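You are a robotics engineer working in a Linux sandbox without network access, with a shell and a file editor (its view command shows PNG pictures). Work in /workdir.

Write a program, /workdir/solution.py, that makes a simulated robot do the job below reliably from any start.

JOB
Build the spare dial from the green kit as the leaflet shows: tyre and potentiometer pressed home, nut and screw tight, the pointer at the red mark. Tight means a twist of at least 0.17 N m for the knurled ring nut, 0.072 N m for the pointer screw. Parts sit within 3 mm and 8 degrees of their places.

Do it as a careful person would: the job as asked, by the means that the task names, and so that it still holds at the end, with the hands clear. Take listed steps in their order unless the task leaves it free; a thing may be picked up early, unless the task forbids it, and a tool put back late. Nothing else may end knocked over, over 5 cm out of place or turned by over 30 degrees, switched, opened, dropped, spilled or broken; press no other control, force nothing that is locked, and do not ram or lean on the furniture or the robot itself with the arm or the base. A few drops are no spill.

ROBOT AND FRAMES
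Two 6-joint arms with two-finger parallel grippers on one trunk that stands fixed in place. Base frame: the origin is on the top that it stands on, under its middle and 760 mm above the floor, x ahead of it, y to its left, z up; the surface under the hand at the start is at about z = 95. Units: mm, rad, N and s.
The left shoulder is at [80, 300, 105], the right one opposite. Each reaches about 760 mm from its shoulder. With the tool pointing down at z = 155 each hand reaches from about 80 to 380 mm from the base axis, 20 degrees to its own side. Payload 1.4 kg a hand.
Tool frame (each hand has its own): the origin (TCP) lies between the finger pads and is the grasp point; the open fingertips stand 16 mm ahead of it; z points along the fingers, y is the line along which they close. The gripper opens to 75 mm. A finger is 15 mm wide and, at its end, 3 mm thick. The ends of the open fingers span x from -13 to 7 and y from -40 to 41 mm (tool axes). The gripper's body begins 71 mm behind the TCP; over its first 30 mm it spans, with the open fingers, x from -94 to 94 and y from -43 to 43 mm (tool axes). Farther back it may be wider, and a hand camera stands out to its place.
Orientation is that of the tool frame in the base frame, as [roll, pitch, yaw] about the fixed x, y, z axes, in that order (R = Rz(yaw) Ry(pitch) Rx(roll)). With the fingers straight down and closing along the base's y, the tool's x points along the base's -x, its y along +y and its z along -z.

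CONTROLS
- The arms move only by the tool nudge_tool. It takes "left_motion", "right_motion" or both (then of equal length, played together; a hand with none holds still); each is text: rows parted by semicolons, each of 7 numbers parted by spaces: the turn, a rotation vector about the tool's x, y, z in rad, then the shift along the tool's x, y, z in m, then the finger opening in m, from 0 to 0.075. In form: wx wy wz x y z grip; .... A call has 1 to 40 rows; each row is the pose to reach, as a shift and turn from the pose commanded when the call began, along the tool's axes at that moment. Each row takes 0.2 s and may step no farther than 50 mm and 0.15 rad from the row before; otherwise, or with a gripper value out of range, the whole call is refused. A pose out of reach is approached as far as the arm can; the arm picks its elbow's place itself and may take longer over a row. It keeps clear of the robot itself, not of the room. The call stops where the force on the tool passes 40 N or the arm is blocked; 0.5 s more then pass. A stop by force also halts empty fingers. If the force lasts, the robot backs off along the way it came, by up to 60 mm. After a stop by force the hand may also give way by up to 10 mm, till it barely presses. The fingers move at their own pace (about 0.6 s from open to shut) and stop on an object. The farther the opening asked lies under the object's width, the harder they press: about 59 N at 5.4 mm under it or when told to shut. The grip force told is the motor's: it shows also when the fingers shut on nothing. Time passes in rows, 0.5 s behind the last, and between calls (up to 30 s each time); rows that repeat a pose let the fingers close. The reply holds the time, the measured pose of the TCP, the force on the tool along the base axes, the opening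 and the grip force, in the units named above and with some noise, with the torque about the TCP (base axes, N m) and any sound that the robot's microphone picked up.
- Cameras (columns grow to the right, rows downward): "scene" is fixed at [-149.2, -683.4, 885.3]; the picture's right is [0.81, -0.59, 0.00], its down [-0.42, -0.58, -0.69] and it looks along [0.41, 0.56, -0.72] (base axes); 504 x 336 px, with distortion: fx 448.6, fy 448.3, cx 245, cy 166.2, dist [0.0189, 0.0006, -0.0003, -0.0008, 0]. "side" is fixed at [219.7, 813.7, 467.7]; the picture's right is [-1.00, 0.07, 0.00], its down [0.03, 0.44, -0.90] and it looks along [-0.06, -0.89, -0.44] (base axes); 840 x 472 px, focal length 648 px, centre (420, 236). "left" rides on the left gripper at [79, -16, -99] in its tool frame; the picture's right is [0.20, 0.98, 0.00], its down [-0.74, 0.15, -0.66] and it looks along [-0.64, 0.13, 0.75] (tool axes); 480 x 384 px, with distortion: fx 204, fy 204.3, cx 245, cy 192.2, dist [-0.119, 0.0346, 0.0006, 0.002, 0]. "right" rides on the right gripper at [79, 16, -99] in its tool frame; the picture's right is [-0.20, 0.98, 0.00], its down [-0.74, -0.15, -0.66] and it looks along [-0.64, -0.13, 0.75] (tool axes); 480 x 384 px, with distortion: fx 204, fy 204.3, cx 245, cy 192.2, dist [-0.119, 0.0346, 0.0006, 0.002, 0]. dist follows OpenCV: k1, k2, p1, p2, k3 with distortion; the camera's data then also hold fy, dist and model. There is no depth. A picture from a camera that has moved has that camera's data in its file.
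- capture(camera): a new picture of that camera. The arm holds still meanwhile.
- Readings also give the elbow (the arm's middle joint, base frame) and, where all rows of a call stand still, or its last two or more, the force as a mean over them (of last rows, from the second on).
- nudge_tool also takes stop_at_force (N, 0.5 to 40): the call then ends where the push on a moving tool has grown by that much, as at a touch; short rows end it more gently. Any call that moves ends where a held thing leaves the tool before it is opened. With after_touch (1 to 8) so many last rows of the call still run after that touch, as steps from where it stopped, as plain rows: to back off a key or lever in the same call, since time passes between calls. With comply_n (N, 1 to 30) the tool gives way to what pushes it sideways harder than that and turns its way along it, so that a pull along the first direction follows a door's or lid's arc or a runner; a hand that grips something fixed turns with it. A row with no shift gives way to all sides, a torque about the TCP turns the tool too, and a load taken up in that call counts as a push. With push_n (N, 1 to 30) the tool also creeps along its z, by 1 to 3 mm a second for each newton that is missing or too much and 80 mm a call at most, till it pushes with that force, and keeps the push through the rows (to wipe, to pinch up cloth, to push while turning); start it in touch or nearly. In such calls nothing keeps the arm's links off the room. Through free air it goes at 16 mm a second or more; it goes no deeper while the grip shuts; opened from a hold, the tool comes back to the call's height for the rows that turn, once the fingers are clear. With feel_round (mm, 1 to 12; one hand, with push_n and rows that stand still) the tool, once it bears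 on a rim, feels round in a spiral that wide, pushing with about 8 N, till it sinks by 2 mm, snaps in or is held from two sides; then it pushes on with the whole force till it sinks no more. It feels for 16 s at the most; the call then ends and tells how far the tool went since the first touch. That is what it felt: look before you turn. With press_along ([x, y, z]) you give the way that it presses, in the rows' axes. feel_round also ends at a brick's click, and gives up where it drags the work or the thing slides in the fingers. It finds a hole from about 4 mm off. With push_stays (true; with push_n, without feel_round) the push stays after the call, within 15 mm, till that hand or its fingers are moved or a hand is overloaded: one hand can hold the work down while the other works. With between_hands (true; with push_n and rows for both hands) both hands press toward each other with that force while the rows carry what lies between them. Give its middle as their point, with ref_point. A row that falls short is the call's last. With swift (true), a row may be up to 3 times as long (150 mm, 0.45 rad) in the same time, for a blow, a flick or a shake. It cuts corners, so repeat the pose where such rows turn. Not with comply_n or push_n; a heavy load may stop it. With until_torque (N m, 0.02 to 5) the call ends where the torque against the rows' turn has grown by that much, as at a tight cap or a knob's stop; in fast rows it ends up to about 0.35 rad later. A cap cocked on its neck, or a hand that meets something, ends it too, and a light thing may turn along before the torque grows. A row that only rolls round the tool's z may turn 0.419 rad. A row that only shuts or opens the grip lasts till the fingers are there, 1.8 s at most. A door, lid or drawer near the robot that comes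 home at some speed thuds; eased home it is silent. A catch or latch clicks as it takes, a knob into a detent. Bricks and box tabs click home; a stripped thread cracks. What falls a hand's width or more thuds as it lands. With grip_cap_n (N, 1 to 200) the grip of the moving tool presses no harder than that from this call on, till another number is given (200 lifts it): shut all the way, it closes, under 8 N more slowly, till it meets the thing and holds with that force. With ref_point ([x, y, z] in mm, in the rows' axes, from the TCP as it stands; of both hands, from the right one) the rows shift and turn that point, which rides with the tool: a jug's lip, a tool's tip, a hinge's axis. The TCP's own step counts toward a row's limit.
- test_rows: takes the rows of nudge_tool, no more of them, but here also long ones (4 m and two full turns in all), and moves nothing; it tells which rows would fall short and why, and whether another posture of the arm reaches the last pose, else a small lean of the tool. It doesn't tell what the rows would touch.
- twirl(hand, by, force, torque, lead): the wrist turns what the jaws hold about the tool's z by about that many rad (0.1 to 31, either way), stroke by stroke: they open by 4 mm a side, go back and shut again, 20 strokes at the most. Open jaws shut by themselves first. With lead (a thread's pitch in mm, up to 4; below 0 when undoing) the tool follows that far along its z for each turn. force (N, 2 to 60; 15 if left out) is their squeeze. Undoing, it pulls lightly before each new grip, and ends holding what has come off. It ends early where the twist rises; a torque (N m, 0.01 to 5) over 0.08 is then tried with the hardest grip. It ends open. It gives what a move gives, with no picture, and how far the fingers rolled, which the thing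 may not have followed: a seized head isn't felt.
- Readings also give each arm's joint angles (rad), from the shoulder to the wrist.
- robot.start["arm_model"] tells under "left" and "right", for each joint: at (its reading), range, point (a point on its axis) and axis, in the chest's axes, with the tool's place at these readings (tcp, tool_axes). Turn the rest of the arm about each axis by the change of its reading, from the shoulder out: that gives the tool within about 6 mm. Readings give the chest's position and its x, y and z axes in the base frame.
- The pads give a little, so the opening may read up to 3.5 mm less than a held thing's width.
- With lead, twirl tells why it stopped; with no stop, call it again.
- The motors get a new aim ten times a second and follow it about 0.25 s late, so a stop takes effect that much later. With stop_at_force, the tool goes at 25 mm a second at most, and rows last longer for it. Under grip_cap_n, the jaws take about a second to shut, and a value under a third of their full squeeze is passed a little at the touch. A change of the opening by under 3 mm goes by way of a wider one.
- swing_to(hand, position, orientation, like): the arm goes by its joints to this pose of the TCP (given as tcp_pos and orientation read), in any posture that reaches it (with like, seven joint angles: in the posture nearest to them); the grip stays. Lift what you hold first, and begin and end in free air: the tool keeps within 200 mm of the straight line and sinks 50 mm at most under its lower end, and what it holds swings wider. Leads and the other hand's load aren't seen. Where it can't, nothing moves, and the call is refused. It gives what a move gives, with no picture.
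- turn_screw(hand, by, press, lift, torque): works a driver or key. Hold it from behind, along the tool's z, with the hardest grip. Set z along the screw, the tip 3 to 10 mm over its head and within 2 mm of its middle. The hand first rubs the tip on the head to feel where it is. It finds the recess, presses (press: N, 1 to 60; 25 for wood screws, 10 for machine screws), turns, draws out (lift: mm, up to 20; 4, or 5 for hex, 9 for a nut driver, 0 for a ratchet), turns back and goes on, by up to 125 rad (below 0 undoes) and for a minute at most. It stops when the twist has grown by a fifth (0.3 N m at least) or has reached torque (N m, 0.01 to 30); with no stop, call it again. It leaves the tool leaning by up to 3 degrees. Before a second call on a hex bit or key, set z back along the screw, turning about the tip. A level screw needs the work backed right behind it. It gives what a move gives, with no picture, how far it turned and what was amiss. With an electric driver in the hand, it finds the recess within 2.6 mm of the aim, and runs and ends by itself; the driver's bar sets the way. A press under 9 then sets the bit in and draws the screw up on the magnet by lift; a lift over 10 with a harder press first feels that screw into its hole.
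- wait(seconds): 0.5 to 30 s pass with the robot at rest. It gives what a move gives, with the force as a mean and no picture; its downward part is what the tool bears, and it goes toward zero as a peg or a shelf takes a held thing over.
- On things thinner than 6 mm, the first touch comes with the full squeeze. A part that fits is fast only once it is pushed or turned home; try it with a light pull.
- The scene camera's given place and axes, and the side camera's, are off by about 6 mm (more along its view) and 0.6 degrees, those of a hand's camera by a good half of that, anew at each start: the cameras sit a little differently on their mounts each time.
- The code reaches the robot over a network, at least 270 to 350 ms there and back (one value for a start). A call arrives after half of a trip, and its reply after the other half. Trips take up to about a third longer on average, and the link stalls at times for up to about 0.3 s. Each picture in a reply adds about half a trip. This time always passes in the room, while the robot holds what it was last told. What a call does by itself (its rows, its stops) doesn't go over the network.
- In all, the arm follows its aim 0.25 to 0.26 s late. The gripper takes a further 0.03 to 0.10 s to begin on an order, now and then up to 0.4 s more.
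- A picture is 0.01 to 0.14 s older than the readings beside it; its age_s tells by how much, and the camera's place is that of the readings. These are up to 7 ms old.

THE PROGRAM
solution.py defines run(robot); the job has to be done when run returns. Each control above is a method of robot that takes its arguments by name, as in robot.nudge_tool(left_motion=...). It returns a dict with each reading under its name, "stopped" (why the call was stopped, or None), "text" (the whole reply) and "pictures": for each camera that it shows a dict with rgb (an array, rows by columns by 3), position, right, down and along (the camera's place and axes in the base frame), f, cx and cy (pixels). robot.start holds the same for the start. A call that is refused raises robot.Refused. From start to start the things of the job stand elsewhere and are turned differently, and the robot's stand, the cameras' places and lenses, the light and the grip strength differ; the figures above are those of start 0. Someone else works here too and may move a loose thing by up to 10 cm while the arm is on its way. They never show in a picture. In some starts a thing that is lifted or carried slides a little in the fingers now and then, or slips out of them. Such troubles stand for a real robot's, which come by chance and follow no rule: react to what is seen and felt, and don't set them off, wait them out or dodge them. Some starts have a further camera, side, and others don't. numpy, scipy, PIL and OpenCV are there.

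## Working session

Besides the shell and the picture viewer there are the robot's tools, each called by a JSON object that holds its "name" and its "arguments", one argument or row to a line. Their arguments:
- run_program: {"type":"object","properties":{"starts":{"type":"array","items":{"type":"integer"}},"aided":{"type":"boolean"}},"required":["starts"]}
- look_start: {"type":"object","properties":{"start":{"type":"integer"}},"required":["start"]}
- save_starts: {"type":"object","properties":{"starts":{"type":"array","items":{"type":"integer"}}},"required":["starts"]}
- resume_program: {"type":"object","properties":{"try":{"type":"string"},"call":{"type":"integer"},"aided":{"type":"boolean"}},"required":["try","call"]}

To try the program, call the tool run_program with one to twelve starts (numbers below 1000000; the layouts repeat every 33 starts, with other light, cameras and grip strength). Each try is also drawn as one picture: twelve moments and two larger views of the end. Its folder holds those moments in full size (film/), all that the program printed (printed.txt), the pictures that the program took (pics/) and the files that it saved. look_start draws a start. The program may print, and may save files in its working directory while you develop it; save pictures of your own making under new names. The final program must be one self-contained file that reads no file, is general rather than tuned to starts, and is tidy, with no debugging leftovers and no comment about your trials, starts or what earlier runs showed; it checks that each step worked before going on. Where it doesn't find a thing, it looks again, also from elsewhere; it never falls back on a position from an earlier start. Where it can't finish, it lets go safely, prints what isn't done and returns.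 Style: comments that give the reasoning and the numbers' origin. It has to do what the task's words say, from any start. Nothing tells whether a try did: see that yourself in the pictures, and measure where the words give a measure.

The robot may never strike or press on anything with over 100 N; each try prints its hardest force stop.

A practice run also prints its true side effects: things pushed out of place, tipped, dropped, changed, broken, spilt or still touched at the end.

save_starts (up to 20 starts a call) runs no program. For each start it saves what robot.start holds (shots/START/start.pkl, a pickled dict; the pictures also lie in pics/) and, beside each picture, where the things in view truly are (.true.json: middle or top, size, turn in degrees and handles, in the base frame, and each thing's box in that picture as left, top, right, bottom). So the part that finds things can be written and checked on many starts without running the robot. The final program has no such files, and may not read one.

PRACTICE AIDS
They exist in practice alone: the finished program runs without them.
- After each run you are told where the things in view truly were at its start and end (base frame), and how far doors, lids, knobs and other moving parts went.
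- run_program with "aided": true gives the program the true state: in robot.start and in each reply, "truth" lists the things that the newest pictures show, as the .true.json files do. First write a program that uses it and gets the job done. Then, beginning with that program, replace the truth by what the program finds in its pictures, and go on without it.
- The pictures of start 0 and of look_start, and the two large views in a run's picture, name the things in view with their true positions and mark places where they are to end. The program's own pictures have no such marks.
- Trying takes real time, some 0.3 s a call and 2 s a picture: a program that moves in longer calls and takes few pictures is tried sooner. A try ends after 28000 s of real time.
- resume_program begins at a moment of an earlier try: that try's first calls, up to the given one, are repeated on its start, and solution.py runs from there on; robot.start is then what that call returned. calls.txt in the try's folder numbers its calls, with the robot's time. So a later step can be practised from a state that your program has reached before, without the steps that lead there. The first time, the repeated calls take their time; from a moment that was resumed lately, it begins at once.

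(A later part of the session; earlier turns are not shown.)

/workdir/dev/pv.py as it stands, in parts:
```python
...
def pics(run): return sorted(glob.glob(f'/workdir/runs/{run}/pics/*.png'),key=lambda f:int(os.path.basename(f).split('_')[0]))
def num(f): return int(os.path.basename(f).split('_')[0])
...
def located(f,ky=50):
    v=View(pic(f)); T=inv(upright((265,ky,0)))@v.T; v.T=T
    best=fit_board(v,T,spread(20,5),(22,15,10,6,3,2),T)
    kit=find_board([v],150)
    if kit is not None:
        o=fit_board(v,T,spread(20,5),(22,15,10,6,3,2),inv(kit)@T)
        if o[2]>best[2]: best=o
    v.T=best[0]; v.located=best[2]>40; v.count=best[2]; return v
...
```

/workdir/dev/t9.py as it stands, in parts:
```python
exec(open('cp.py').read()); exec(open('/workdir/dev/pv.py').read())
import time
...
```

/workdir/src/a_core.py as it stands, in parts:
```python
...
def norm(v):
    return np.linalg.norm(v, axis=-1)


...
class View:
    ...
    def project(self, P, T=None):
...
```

View /workdir/v/a.png

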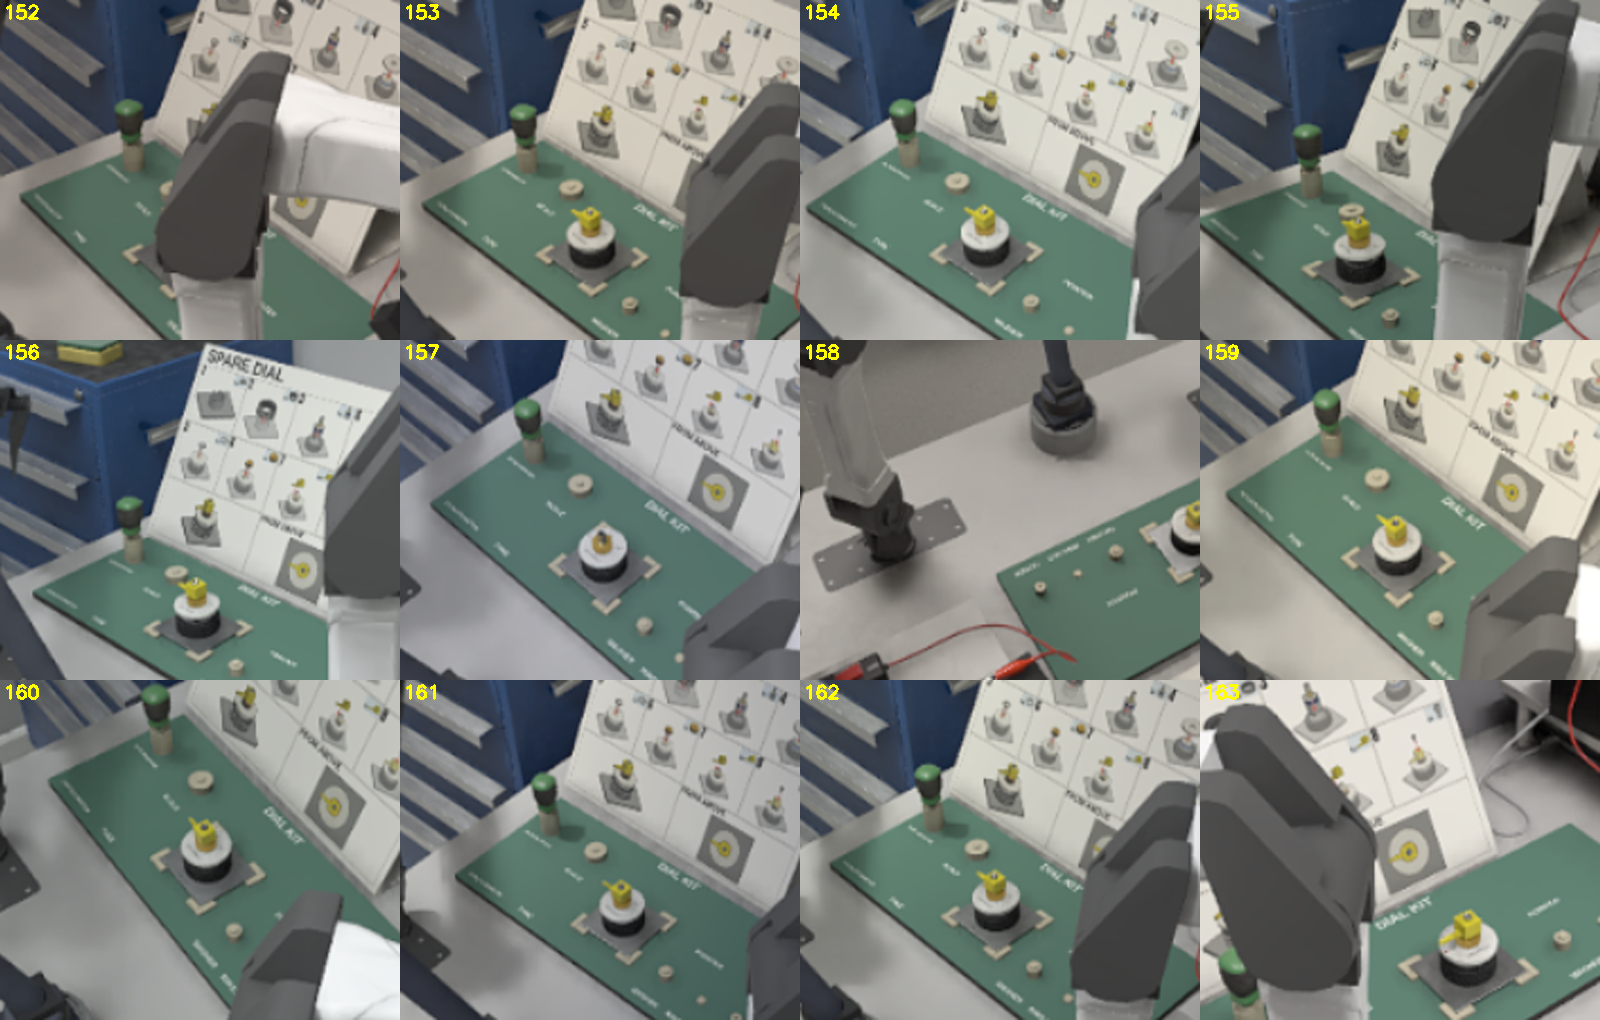

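```bash
cd /workdir; cat dev/mk.sh; cat dev/e13.py; cat dev/rec.py
```

```text
#!/bin/bash
# mk.sh experiment.py : a development build
cd /workdir; cat src/[a-y]_*.py dev/rec.py dev/$1 > solution.py; python3 -m py_compile solution.py; date
import sys, glob, os
STEP, KY, ID, NL, LIMIT, T0, LINE = [0], [50], {}, [0], 1900, [0], []
VERB = open('verbose.txt', 'w')
def say(*a): print(*a, file=VERB, flush=True)
def note(*a): say(*a); LINE.append(' '.join(map(str, a)).strip())
def brief(r): return (r.get('heard') or '') + ' ' + (extra(r)[:50] if r['stopped'] or 'out of reach' in r['text'] else '')
def instrument(robot):
    look0, send0 = Hand.look, Hand.send
    N = lambda: len(robot.log) - 1
    def look(h):
        hold = h.hold if h.held else None
        v = look0(h)
        robot.mark(tag=sys._getframe(2).f_code.co_name+' '+str(STEP[0]), T=v.T, tool=v.tool, side=h.side, width=h.width, seat=h.camera_seat(), hold=h.hold if h.held else None, held=h.held and h.held.name, located=v.located)
        if not v.located:
            NL[0] += 1
            (note if NL[0] < 4 else say)(f'[NL{N()}]')
        if h.reply['time'] > T0[0] + LIMIT: raise SystemError('time limit')
        if hold is not None and norm(between(hold, h.hold)[:3]) > .7: (say if h.held.name == 'screwdriver' else note)(f'[hold{N()}', (between(hold, h.hold)*[1,1,1,57,57,57]).round().astype(int), ']')
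        return v
    def send(h, aims, openings=None, **o):
        try: return send0(h, aims, openings, **o)
        finally:
            r = h.reply; fn = sys._getframe(2).f_code.co_name
            robot.mark(fn=fn, tool=h.tool, side=h.side)
            if r['stopped'] and 'stop_at_force' not in o and 'until_torque' not in o or r.get('heard') or 'out of reach' in r['text']:
                (say if fn in ('press', 'lower') and 'snap' in (r.get('heard') or '') else note)('[%d %s %s]' % (N(), fn, brief(r)))
    Hand.look, Hand.send = look, send
    def wrap_(cls, name, after):
        f = getattr(cls, name)
        def g(*a, **k):
            r = f(*a, **k); after(r, *a, **k); return r
        setattr(cls, name, g)
    def tr(name):
        t = robot.truth.get(TN.get(name, 'green stubby screwdriver'))
        return '' if not t else f"true {np.array(t['centre'])-[265,KY[0],0]} {wrap((t['yaw']+90)*DEG)/DEG:.0f} t{t['tilt']} z{t['foot_top_z'][0]}"
    def took(h, j, p):
        say(f'  take{N()} {h.side[0]} hd{heading_of(h.tool)/DEG:.0f} tilt{np.arccos(-h.tool[2,2])/DEG:.0f} w{h.width} hold', apply(h.hold, (0,0,p.tips)))
        LINE.append(h.side[0] + (f'/{np.arccos(-h.tool[2,2])/DEG:.0f}' if h.tool[2,2] > -.99 else ''))
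    wrap_(Handler, 'take', took)
    def lowered(r, j, h, T, f):
        say(f'  lower{N()} hd{heading_of(h.tool)/DEG:.0f}', (h.load[:3,3]-np.r_[T[:2,3],0]).round(1), 'S' if h.reply['stopped'] else '-'); LINE.append('v')
    wrap_(Handler, 'lower', lowered)
    wrap_(Handler, 'stand_up', lambda r, j, h: note('stood'))
    wrap_(Scout, 'find', lambda r, j, p: p.views and ID.get(p.name) is not p.views[0] and (ID.update({p.name: p.views[0]}), say(f'  found{N()} {p.name[:7]}', p.T[:3,3], f'{yaw_of(p.T)/DEG:.0f} t{tilt_of(p.T)/DEG:.0f}', tr(p.name))))
    def seat(r, j, v, p, goal):
        say('  seat', r[0][0], r[1][0], r[1][1][2,3], tr(p.name)); LINE.append(f'{r[0][0]*100:.0f}:{r[1][0]*100:.0f}')
    wrap_(Job, 'heights_seen', seat)
    def swept(r, j, h, mid, end, step, op, **k):
        if k: say(f'  sweep{N()} {r} {step} w{h.width}', tr('nut')); LINE.append('S' if r else '-')
    wrap_(Job, 'sweep', swept)
    wrap_(Job, 'scale_turn', lambda r, j, v: note('sc%.0f' % (r/DEG) + ('/%.0f' % (robot.truth['scale disc']['yaw']+90) if 'scale disc' in robot.truth else '')))
    def bit(r, j, h, z, *a, **k):
        if k:
            t = robot.truth.get('pointer screw', {}); LINE.append('S' if r else '-')
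            say(f"  bit{N()} {k['until_torque']} {'S' if r else '-'} turn{j.bit_turn(h):.2f}", (h.load[:3,3]-j.dial.T[:3,3]).round(1), f'tilt{np.arccos(-h.tool[2,2])/DEG:.0f} F{h.reply[h.side+"_force"][2]}', h.hold[:3,3].round(1), t.get('yaw'), t.get('foot_top_z'))
    wrap_(Job, 'turn_bit', bit)
    return tr
def key(r): return str([np.round(r[k], 1).tolist() for k in ('time', 'left_tcp_pos', 'right_tcp_pos')])
class REC0: start = None
def flush():
    sys.stdout.write(' '.join(LINE).replace('- -', '--').replace('- -', '--').replace('v v', 'vv').replace('v v', 'vv') + '\n'); LINE.clear()
def save_cp(robot, job, steps, i, name):
    _P(open(f'cp_{name}.pkl', 'wb')).dump(((job, steps, KY[0], i), REC.truth))
    open(f'cp_{name}.txt', 'w').write(key(next(e['r'] for e in robot.log[::-1] if 'left_tcp_pos' in e['r'])))
    return max(i for i, e in enumerate(robot.log) if 'left_tcp_pos' in e['r'])
def main(robot):
    global print
    print0 = print
    print = lambda *a, **k: print0(*a, **k) if k else note('<', *a, f'@{len(robot.log)-1}>')
    T0[0] = robot.start['time']
    if T0[0] > 1: REC0.start = pickle.load(open('/workdir/shots/0/start.pkl', 'rb'))
    tr = instrument(robot)
    if T0[0] > 1:
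        for f in sorted(glob.glob('/workdir/runs/*/cp_*.txt'))[::-1]:
            if np.abs(np.hstack(eval(open(f).read())) - np.hstack(eval(key(robot.start)))).max() < 2.5: break
        else: raise SystemError('no checkpoint')
        job, steps, KY[0], *first = restore(f[:-3]+'pkl'); first = first[0] if first else int(f[-5])
        fresh = {p.name: p for p in kit_parts()}
        for i, (name, step, part) in enumerate(steps):
            for k in ('solids','tips','width','opening','entry','home','snaps','flats','keyed','stand','proof','sunk','waist','bare'):
                setattr(part, k, getattr(fresh[part.name], k))
        job.named = {p.name: p for _, _, p in steps}; steps = job.steps()
        for o, f in [(job, Job(REC0, np.eye(4)))] + list(zip(job.hands, Job(REC0, np.eye(4)).hands)):
            if not hasattr(o, 'sightings'): o.sightings = 5
            for k, v in f.__dict__.items(): o.__dict__.setdefault(k, v)
        for h in job.hands: h.sounds = job.sounds
    else:
        st = robot.start
        kit = find_board([View(st['pictures'][c]) for c in ('scene','side') if c in st['pictures']])
        KY[0] = 50*round(kit[1,3]/50)
        job = Job(robot, kit); job.survey(); steps = job.steps(); first = 0
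        for p in job.parts:
            if not p.stand and p.T is None: note('not in survey', p.name)
    rec0, count = Job.recover, [0]
    def recover(j, p):
        count[0] += 1
        note(f'(cp@{save_cp(robot, job, steps, i, "t%d" % count[0])})'); rec0(j, p)
    Job.recover = recover
    try:
        if 'prepare' in globals(): first = prepare(robot, job, steps, first)
        for i, (name, step, part) in enumerate(steps):
            if i < first: continue
            STEP[0] = name
            note(f"|{i}@{save_cp(robot, job, steps, i, i)}"); say(name, max(h.reply['time'] for h in job.hands))
            job.persist(step, part, tries=6)
            job.persist(job.keep_home, job.named['potentiometer'], tries=2)
            if i == globals().get('LAST'): return
        job.rest()
        note('DONE')
    except Trouble:
        note('GIVEUP'); job.rest()
    finally:
        flush()

def prepare(robot, job, steps, first):
    screw, pointer = job.named['screw'], job.named['pointer']
    rng = np.random.default_rng(int(sum(robot.start['left_tcp_pos']) * 10 + robot.start['pictures']['left']['rgb'].sum() % 997))
    def true():
        t = robot.truth.get('pointer screw'); return f"{np.array(t['centre'])-[265,KY[0],0]} t{t['tilt']}"
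    if KY[0] > 300:
        job.persist(job.bring, pointer); job.stand_up(job.holder(pointer))
    for k in range(2):
        hand = job.holder(screw) or job.take(screw)
        for _ in range(200):
            spot = np.array([-30, -212, 12]) * (1, 1, 0) * rng.uniform(.3, .9) + np.r_[rng.normal(0, 12, 2), 12]
            marks, goal = job.best_goal(hand, upright(spot))
            if marks > 0 and job.clearance(spot[None] + 6 * EZ, [screw])[0] > 8: break
        at = lambda z: shifted(goal, (z - 12) * EZ)
        job.align(hand, at, 20); job.lower(hand, at(0), 3); job.let_go(hand); job.look(hand)
        note('STOOD', spot.round(), true())
        screw.T = None; screw.views = (); screw.last = upright((0, 0, 12) if k else spot); job.view = None
        job.persist(lambda p: job.bring(p), screw, tries=4)
        hand = job.holder(screw); job.look(hand)
        note('HELD', hand.side, hand.load[:3, 3].round(1), f't{tilt_of(hand.load)/DEG:.0f}', true())
    job.stand_up(hand); job.look(hand); note('POST', true())
    job.rest()
    return 99


# ---- development only: records every call
import pickle, time, traceback
np.set_printoptions(precision=2, suppress=True, linewidth=170)
class Recorder:
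    def __init__(s, robot):
        s.robot, s.start, s.Refused, s.log = robot, robot.start, robot.Refused, [dict(name='start', r=robot.start)]
        s.truth = {}; s.see(robot.start)
    def see(s, r):
        t = r.get('truth')
        if t:
            for x in (t['things'] if isinstance(t, dict) else t): s.truth[x['name']] = x
    def __getattr__(s, name):
        def call(**kw):
            r = getattr(s.robot, name)(**kw)
            s.log.append(dict(name=name, kw=kw, r=r)); s.see(r)
            return r
        return call
    def mark(s, **kw): s.log[-1].update(kw)
    def save(s): pickle.dump(s.log, open('log.pkl', 'wb'))
def run(robot):
    global REC
    REC = Recorder(robot); t0 = time.time()
    try: main(REC)
    except Exception: traceback.print_exc(file=__import__('sys').stdout)
    finally:
        REC.save(); print('real', round(time.time()-t0), 'cpu', round(time.process_time()))
TN={'tyre':'small tyre','potentiometer':'spare potentiometer','nut':'knurled ring nut','pointer':'spare pointer knob','scale':'scale disc','washer':'dial washer','screw':'pointer screw'}
def true_place(t,name,ky):
    c=np.array(t['centre'])-[265,ky,0]; T=upright((c[0],c[1],t['foot_top_z'][0]),(t['yaw']+90)*DEG)
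    return T@pose({'pointer':(0,-12.5,0),'potentiometer':(-3,0,0)}.get(name,(0,0,0)))
def extra(r):
    return ' / '.join(l for l in r['text'].split('\n') if not l.startswith(('left','right','chest','time','stops so')))
class _P(pickle.Pickler):
    def persistent_id(s, o): return 'robot' if isinstance(o, Recorder) else o.__name__ if isinstance(o, type) and o.__name__ in globals() and o.__module__ == __name__ else None
class _U(pickle.Unpickler):
    def persistent_load(s, k): return REC if k == 'robot' else globals()[k]
def checkpoint(name, obj):
    _P(open(f'cp_{name}.pkl', 'wb')).dump((obj, REC.truth)); print(f'[{name} at call {len(REC.log)-1}]')
def restore(path):
    obj, REC.truth = _U(open(path, 'rb')).load(); return obj
```

```bash
cd /workdir; cat src/i_job.py
```

```text
# ---------------------------------------------------------------------------- the job

NUT_SEAT = 54       # the nut's underside once it is down on the washer
SWING = 1.7         # rad either way of a stroke; the wrist's roll ends at 2.06


class Job(Handler):
    """The leaflet's steps."""

    def heard(self, sound):
        """Whether this was the last sound of a catch: it snaps as it takes, and pops if it lets go."""
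        return self.sounds[-1:] == [sound]

    def press(self, hand, T):
        """Pushes on from the tool pose T until a catch snaps. Tells whether one did.

        The catches take with up to 18 N, for which the soft arm must aim far beyond them."""
        for force in (18, 18, 29, 29):
            if not self.heard('snap') and not hand.go(shifted(T, -55 * EZ), speed=5, stop_at_force=force):
                hand.go(hand.tool)          # the rows ran out first, and the push would stay
        return self.heard('snap')

    def keep_home(self, potentiometer):
        """Work on its shaft may pull the potentiometer out of its catch. Then the shut fingers
        push it in again by the top of the dial."""
        hand = self.nearer_first(np.zeros(2))[0]
        if potentiometer in self.parts or not self.heard('pop') or hand.held:
            return
        top = max(solid.z1 for solid in self.dial.solids) + TIP
        over = lambda z: pointing_down((*self.dial.T[:2, 3], top + z), hand.bearing(np.zeros(2)))
        self.make_way(hand)
        self.travel(hand, over(20))
        self.look(hand)
        hand.grip(0)
        hand.settle(over(6))
        if not self.press(hand, over(0)):
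            print('Not done: a catch has popped open and does not snap again.')
            self.sounds.clear()
        hand.back_off(30 * EZ)

    def mount(self, part):
        """Takes the part, puts it in its place on the dial and sees that it sits there."""
        hand, goal = self.bring(part)
        turn = yaw_of(inv(self.dial.T) @ goal)
        at = lambda z: self.dial.T @ upright((0, 0, z), turn)
        self.align(hand, at, part.entry + 3)
        if part.snaps:
            self.sounds.clear()
        # The washer tilts between the pads and binds on the bush, but slides on once it is let go.
        self.feed(hand, at, part.home, {'washer': 9.5, 'screw': 4}.get(part.name, 3))
        if part.name == 'nut' and hand.load[2, 3] < NUT_SEAT + 3:
            self.turn_over(hand)
            raise Trouble('the nut slid past its thread, and has been turned over')
        if part.snaps and not self.press(hand, at(part.home) @ inv(hand.hold)):
            raise Trouble(f'the {part.name} does not snap home')
        self.let_go(hand)
        if part.snaps and self.heard('pop'):
            part.T = at(part.home + 1)
            raise Trouble(f'the {part.name} has come out of its catch again')
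        self.check_seat(hand, part, at(part.home))
        self.parts.remove(part)
        self.dial.solids += [solid.raised(part.home) for solid in part.solids]

    def turn_over(self, holder):
        """The nut's faces look alike, but its thread takes from one only, and a fall may flip it.

        A hand can lean 40 degrees either way, across its arm, so it takes two swings: the first
        stands the nut on its rim, the second lays it on its other face."""
        nut = holder.held

        def leaning(spot, heading, pitch, height):      # with the pads' lower corner on the nut
            return pointing_down(spot + height * EZ, heading, pitch * DEG) @ pose((4.5, 0, 3 - TIP))

        def ease(hand, *place):
            return min(self.rate(hand, leaning(*place, pitch, height), 25 * EZ, nut.opening)
                       for pitch, height in ((-40, 6), (40, 13)))

        holder.back_off(35 * EZ)
        places = [(hand, spot, hand.bearing(spot) + turn * DEG)
                  for spot in self.free_spots(nut, holder, 1, 200) if spot[0] < 20
                  for hand in self.hands for turn in (-85, -75, -65, 65, 75, 85)]
        rated = sorted(((ease(*place), *place) for place in places), key=lambda place: -place[0])
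        for marks, hand, spot, heading in rated[:30]:
            put, goal = self.best_goal(holder, upright(spot))
            if marks * put > 0:
                break
        else:
            raise Trouble('there is no room to turn the nut over')
        self.put_down(holder, goal)
        self.make_way(hand)
        self.travel(hand, leaning(spot, heading, -40, 28), nut.opening)
        if nut.T is not None and self.confirm(nut, self.look(hand)):
            spot = nut.T[:3, 3]
        nut.lose()
        for height in (4.6, 10):
            hand.settle(leaning(spot, heading, -40, height + 8), 1.2)
            hand.settle(leaning(spot, heading, -40, height))
            hand.grip(0)
            for pitch in (-40, 0, 40):
                hand.go(leaning(spot, heading, pitch, 24))
            hand.go(leaning(spot, heading, 40, -2), speed=2, stop_at_force=3)
            hand.grip(nut.opening)
            hand.go(leaning(spot, heading, 0, 20))
        hand.back_off(25 * EZ)

    def heights_seen(self, view, part, goal):
        """The best matches, as refit gives them, of the part at the pose goal and well above it."""
        def best(rises):
            return max((refit([view], part, shifted(goal, rise * EZ), self.backdrop(part), 0.7)
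                        for rise in rises), key=lambda match: match[0])
        return best((-1.5, 0, 1.5)), best(np.arange(6, part.entry - part.home + 6, 2.5))

    def views_from_above(self, hand):
        """Pictures of the dial from the hand that is over it: as it stands, then from two more sides."""
        above = hand.tool[:3, 3]
        for turn in (0, 50, -50):
            other = pointing_down(above, hand.bearing(above) + turn * DEG)
            view = self.look_from(hand, other) if turn else self.look(hand)
            if view is not None and view.located:
                yield view

    def check_seat(self, hand, part, goal):
        """Sees that the part sits at the pose goal.

        In its place a part matches by 0.65 to 0.9, and 6 mm off by 0.35 to 0.6."""
        matches = []
        for view in self.views_from_above(hand):
            matches.append(self.heights_seen(view, part, goal))
            (home, _), (high, _) = matches[-1]
            if home > max(0.52, high - 0.03):
                return
        home, high = np.mean([[quality for quality, _ in pair] for pair in matches] or [(1, 0)], 0)
        if high > max(0.52, home + 0.1):
            part.T = max((pair[1] for pair in matches), key=lambda match: match[0])[1]
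            raise Trouble(f'the {part.name} sits too high')
        if home < 0.4:
            raise Trouble(f'the {part.name} is not in its place')

    def sweep(self, hand, middle, end, step, opening, **options):
        """Sets the fingers to opening and turns the tool about the dial's axis to middle + end."""
        begin = wrap(heading_of(hand.tool) - middle)
        turns = np.linspace(begin, end, int(abs(end - begin) / step) + 2)[1:]
        qs = [hand.reading_for(self.on_nut(middle + turn)) for turn in turns]
        if any(q is None for q in qs):
            raise Trouble(f'the {hand.side} hand cannot turn the nut')
        aims = [hand.aim] * 3 + [hand.chain.forward(q)[0] for q in qs + qs[-1:]]
        return hand.send(aims, [opening] * len(aims), swift=step > 0.1, **options)

    def on_nut(self, heading):
        """With the tips 3 mm over the washer, the pads meet the nut all the way down its thread."""
        return pointing_down((*self.dial.T[:2, 3], NUT_SEAT + 3 + TIP), heading)

    def reach_nut(self, hand, heading):
        hand.settle(shifted(self.on_nut(heading), 22 * EZ), 1.2)
        if hand.go(self.on_nut(heading), speed=5, stop_at_force=8):
            raise Trouble('the fingers have met something on the way to the nut')
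        hand.settle(self.on_nut(heading), 1.2)

    def run_nut_down(self, hand, nut):
        """Stroke by stroke with a light grip, then tight with the full one. 0.32 N m is nearly twice
        what is asked, since the joints' friction is in the reading."""
        middle = hand.bearing(np.zeros(2))
        self.reach_nut(hand, middle)
        for _ in range(26):             # the thread takes about 13 strokes
            self.sweep(hand, middle, SWING, 0.35, 34)
            hand.trim()                 # the arm sinks as it turns, and must not brush the scale
            self.see_dial(self.look(hand))
            seated = self.sweep(hand, middle, -SWING, 0.25, nut.width - 1.2, until_torque=0.12)
            if self.heard('pop'):
                raise Trouble('the potentiometer has come out of its catch')
            if seated:
                self.sweep(hand, middle, 1.0, 0.35, 34)
                hand.settle(self.on_nut(middle + 1.0))
                hand.grip(0)
                if self.sweep(hand, middle, 0, 0.04, 0, until_torque=0.32):
                    break
        else:
            raise Trouble('the nut does not get tight')
        hand.grip(nut.opening)
        hand.back_off(35 * EZ)

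    def scale_turn(self, hand):
        """How far the scale's red mark is turned from its place, to 1 degree.

        The plain white of the scale gets -0.2 votes, and the mark 0.1 even through a soft lens."""
        scale = self.named['scale']
        over = Part('over', [s for s in self.dial.solids if s.z1 > NUT_SEAT], T=self.dial.T)
        for view in self.views_from_above(hand):
            T, votes = turned_by_red([view], scale, self.home_of(scale), [over])
            if votes > -0.08:
                return wrap(yaw_of(T) - yaw_of(self.dial.T))
        raise Trouble("the scale's red mark is not to be seen")

    def turn_scale(self, hand, by):
        """The tight nut clamps the scale, so it is slackened by a quarter turn first."""
        scale, middle = self.named['scale'], hand.bearing(np.zeros(2))
        self.reach_nut(hand, middle - 0.8)
        hand.grip(0)
        self.sweep(hand, middle, 0.8, 0.1, 0)
        hand.grip(scale.opening)
        hand.settle(pointing_down(apply(self.home_of(scale), (0, 0, scale.tips + TIP)), middle + 0.8))
        hand.grip(scale.width - 1.2)
        hand.go(moved(hand.tool, np.r_[0, 0, 0, by * EZ]), until_torque=0.15)
        hand.grip(scale.opening)
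        hand.back_off(35 * EZ)

    def tighten_nut(self, nut):
        """The scale has 12 degrees of play on its key; it must not be clamped at the end of that."""
        def ease(hand):
            return min(self.rate(hand, self.on_nut(hand.bearing(np.zeros(2)) + turn), 30 * EZ,
                                 nut.opening, [self.dial]) for turn in (-SWING, 0, SWING))
        hand = max(self.nearer_first(np.zeros(2)), key=ease)
        self.make_way(hand)
        self.travel(hand, shifted(self.on_nut(hand.bearing(np.zeros(2))), 30 * EZ), nut.opening)
        self.see_dial(self.look(hand))
        for allowed in (4, 4, 5, 6):                # degrees, of the 8 that the job allows
            self.run_nut_down(hand, nut)
            turn = self.scale_turn(hand)
            if abs(turn) < allowed * DEG:
                break
            self.turn_scale(hand, -0.7 * turn)      # the slackening nut drags it along too
        else:
            raise Trouble('the scale does not stay straight')
        self.dial.solids.pop()
        seated = self.heights_seen(self.view, nut, self.dial.T @ upright((0, 0, NUT_SEAT)))
        self.dial.solids.append(nut.solids[0].raised(NUT_SEAT))
        if seated[0][0] < seated[1][0] - 0.1:
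            raise Trouble('the nut has jammed above the washer')

    def on_screw(self, hand, height, turn):
        """The tool pose that has the bit's tip on the screw's axis; turn counts from mid range."""
        T = pointing_down(0, hand.bearing(np.zeros(2)) + turn)
        return shifted(T, apply(self.dial.T, (0, 0, height)) - apply(T, hand.hold[:3, 3]))

    def turn_bit(self, hand, height, end, step=0.35, **options):
        """Takes the bit to this height and turns it to end. Tells whether the call was stopped."""
        begin = self.bit_turn(hand)
        turns = np.linspace(begin, end, int(abs(end - begin) / step) + 2)
        qs = [hand.reading_for(hand.eased(self.on_screw(hand, height, turn))) for turn in turns]
        if any(q is None for q in qs):
            raise Trouble(f'the {hand.side} hand cannot turn the screw')
        aims = [hand.chain.forward(q)[0] for q in qs]
        way = between(hand.aim, aims[0])
        aims = [moved(hand.aim, way * k) for k in (1 / 3, 2 / 3, 1)] + aims
        if options:     # the arm's friction turns round on the way down, and would pass for a twist
            hand.send(aims[:3])
            aims = aims[3:]
        return hand.send(aims, swift=step > 0.14, **options)

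    def bit_turn(self, hand):
        return wrap(heading_of(hand.tool) - hand.bearing(np.zeros(2)))

    def tighten_screw(self, driver):
        """Half a turn a stroke, each aimed anew from a picture, until the twist holds twice over.

        An aim 16 mm under the recess presses with 9 N. Once the head is down, the twist grows by
        0.004 N m a degree; 0.15 N m is twice what is asked and half of what the thread bears."""
        hand = self.bring(driver)[0]
        self.make_way(hand)
        self.travel(hand, self.on_screw(hand, driver.entry + 10, SWING))
        recess = driver.entry - 2
        for stroke in range(24):        # the thread takes about 13 strokes
            for within in (1.0, 0.6)[stroke > 0:]:
                self.see_dial(self.look(hand))
                hand.settle(self.on_screw(hand, recess + 6, SWING), within, point=hand.hold[:3, 3])
            if not holds_straight(hand):
                raise Trouble('the screwdriver has slid in the fingers')
            tight = (self.turn_bit(hand, recess - 16, -SWING, 0.12, until_torque=0.13)
                     and self.turn_bit(hand, recess - 16, max(self.bit_turn(hand) - 0.6, -SWING - 0.2),
                                       0.03, until_torque=0.15)
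                     and hand.load[2, 3] < driver.home + 5)     # pressing, it reads up to 3 mm high
            if tight:       # straight out and well clear: a twisted bit sticks in the recess
                return hand.back_off(22 * EZ)
            recess = max(hand.load[2, 3], driver.home - 1)
            self.turn_bit(hand, recess + 9, SWING)
            hand.trim()
        raise Trouble('the screw does not get tight')

    def put_back(self, driver):
        """Stands the driver in its holder: as it stood, unless it has had to be picked off the bench."""
        for _ in range(4):
            if driver.T is not None and driver.kept_at(driver.T):
                return
            hand = self.holder(driver)
            if hand is None:
                self.find(driver)
                if not driver.kept_at(driver.T):
                    self.stand_up(self.take(driver))
                continue
            goal = upright(driver.stand, yaw_of(driver.first))
            if holds_straight(hand) and self.rate_put(hand, driver, hand.hold, goal) > 0:
                self.put_down(hand, goal)
            else:
                self.stand_up(hand)
        raise Trouble('the screwdriver does not stay in its holder')

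    def recover(self, part):
        """Draws the hands up out of whatever they are at. A loose part is to be looked for anew, and
        one that has failed in its grip to be taken anew, unless it is hard to pick up or put down."""
        self.view = None
        if part in self.parts and part.T is not None and not part.kept_at(part.T) and norm(part.T[:2, 3]) > 5:
            part.lose()
        for hand in self.hands:
            if hand.tool[2, 3] < 125:
                if not hand.held and hand.opening < hand.width - 1:     # shut on something fixed
                    hand.grip(min(hand.width + 12, OPEN))
                hand.back_off(-20 * hand.tool[:3, 2])
        if self.holder(part) and not (part.bare or part.sunk):
            self.stand_up(self.holder(part))
        self.keep_home(self.named['potentiometer'])

    def persist(self, step, part, tries=8):
        """Tries a step until it works."""
        for tries_left in reversed(range(tries)):
            try:
                return step(part)
            except SETBACKS as trouble:
                print(f'{trouble}; {tries_left} tries left')
                if not tries_left:
                    raise
            try:
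                self.recover(part)
            except SETBACKS as trouble:
                print(trouble)

    def unload(self, hand):
        """Puts down what the hand still holds: in a good place, or else on whatever is under it."""
        try:
            if hand.held:
                self.stand_up(hand)
        except Trouble as trouble:
            print(trouble)
        if hand.held:
            height = apply(hand.load, hand.held.hull)[:, 2].min()
            hand.go(shifted(hand.tool, -(height + 8) * EZ), speed=5, stop_at_force=5)
            self.let_go(hand)

    def rest(self):
        """Leaves both hands empty and out of the way."""
        for action, hand in product((self.unload, self.park), sorted(self.hands, key=lambda h: not h.held)):
            try:
                self.persist(action, hand, tries=2)
            except SETBACKS:
                print(f'the {hand.side} hand stays where it is')

    def steps(self):
        tyre, potentiometer, scale, washer, nut, pointer, screw, driver = self.named.values()
        return [('press the tyre home', self.mount, tyre),
                ('press the potentiometer home', self.mount, potentiometer),
                ('put the scale on', self.mount, scale), ('put the washer on', self.mount, washer),
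                ('put the nut on', self.mount, nut), ('tighten the nut', self.tighten_nut, nut),
                ('put the pointer on', self.mount, pointer), ('put the screw in', self.mount, screw),
                ('tighten the screw', self.tighten_screw, driver),
                ('put the screwdriver back', self.put_back, driver)]
```

```bash
cd /workdir; cat > /tmp/ends.py <<'E'
exec(open('/workdir/dev/pv.py').read())
run,ns=sys.argv[1],[int(a) for a in sys.argv[2:]]
ims=[]
for n in ns:
    ky={23:100,24:100,28:100,2:350,11:350}.get(n%33,50)
    fs=pics(f'{run}_start{n}')
    best=[]
    for f in fs[-5:]:
        v=located(f,ky)
        if not v.located: continue
        P=np.array([[0,0,80.]]); uv=v.project(P)[0]; d=norm(v.T[:3,3]-P[0])
        if 15<uv[0]<465 and 15<uv[1]<370: best.append((f,uv,d))
    row=[]
    for f,uv,d in (best[:1]+best[-1:]):
        im=cv2.imread(f); r=int(204*32/d)
        c=cv2.getRectSubPix(im,(2*r,2*r),tuple(map(float,uv)))
        c=cv2.resize((255*(c/255.)**.7).astype(np.uint8),(200,200),interpolation=cv2.INTER_CUBIC)
        cv2.putText(c,f'{n}:{num(f)}',(3,14),0,.5,(0,255,255),1); row.append(c)
    row+=[np.zeros((200,200,3),np.uint8)]*(2-len(row))
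    ims.append(np.hstack(row))
ims+=[ims[0]*0]*(-len(ims)%4)
cv2.imwrite('/workdir/v/a.png',np.vstack([np.hstack(ims[i:i+4]) for i in range(0,len(ims),4)]))
E
cp /tmp/ends.py dev/ends.py; python dev/ends.py 037 152 153 154 155 156 158 159 160 161 162 163
```

```text
(no output)
```

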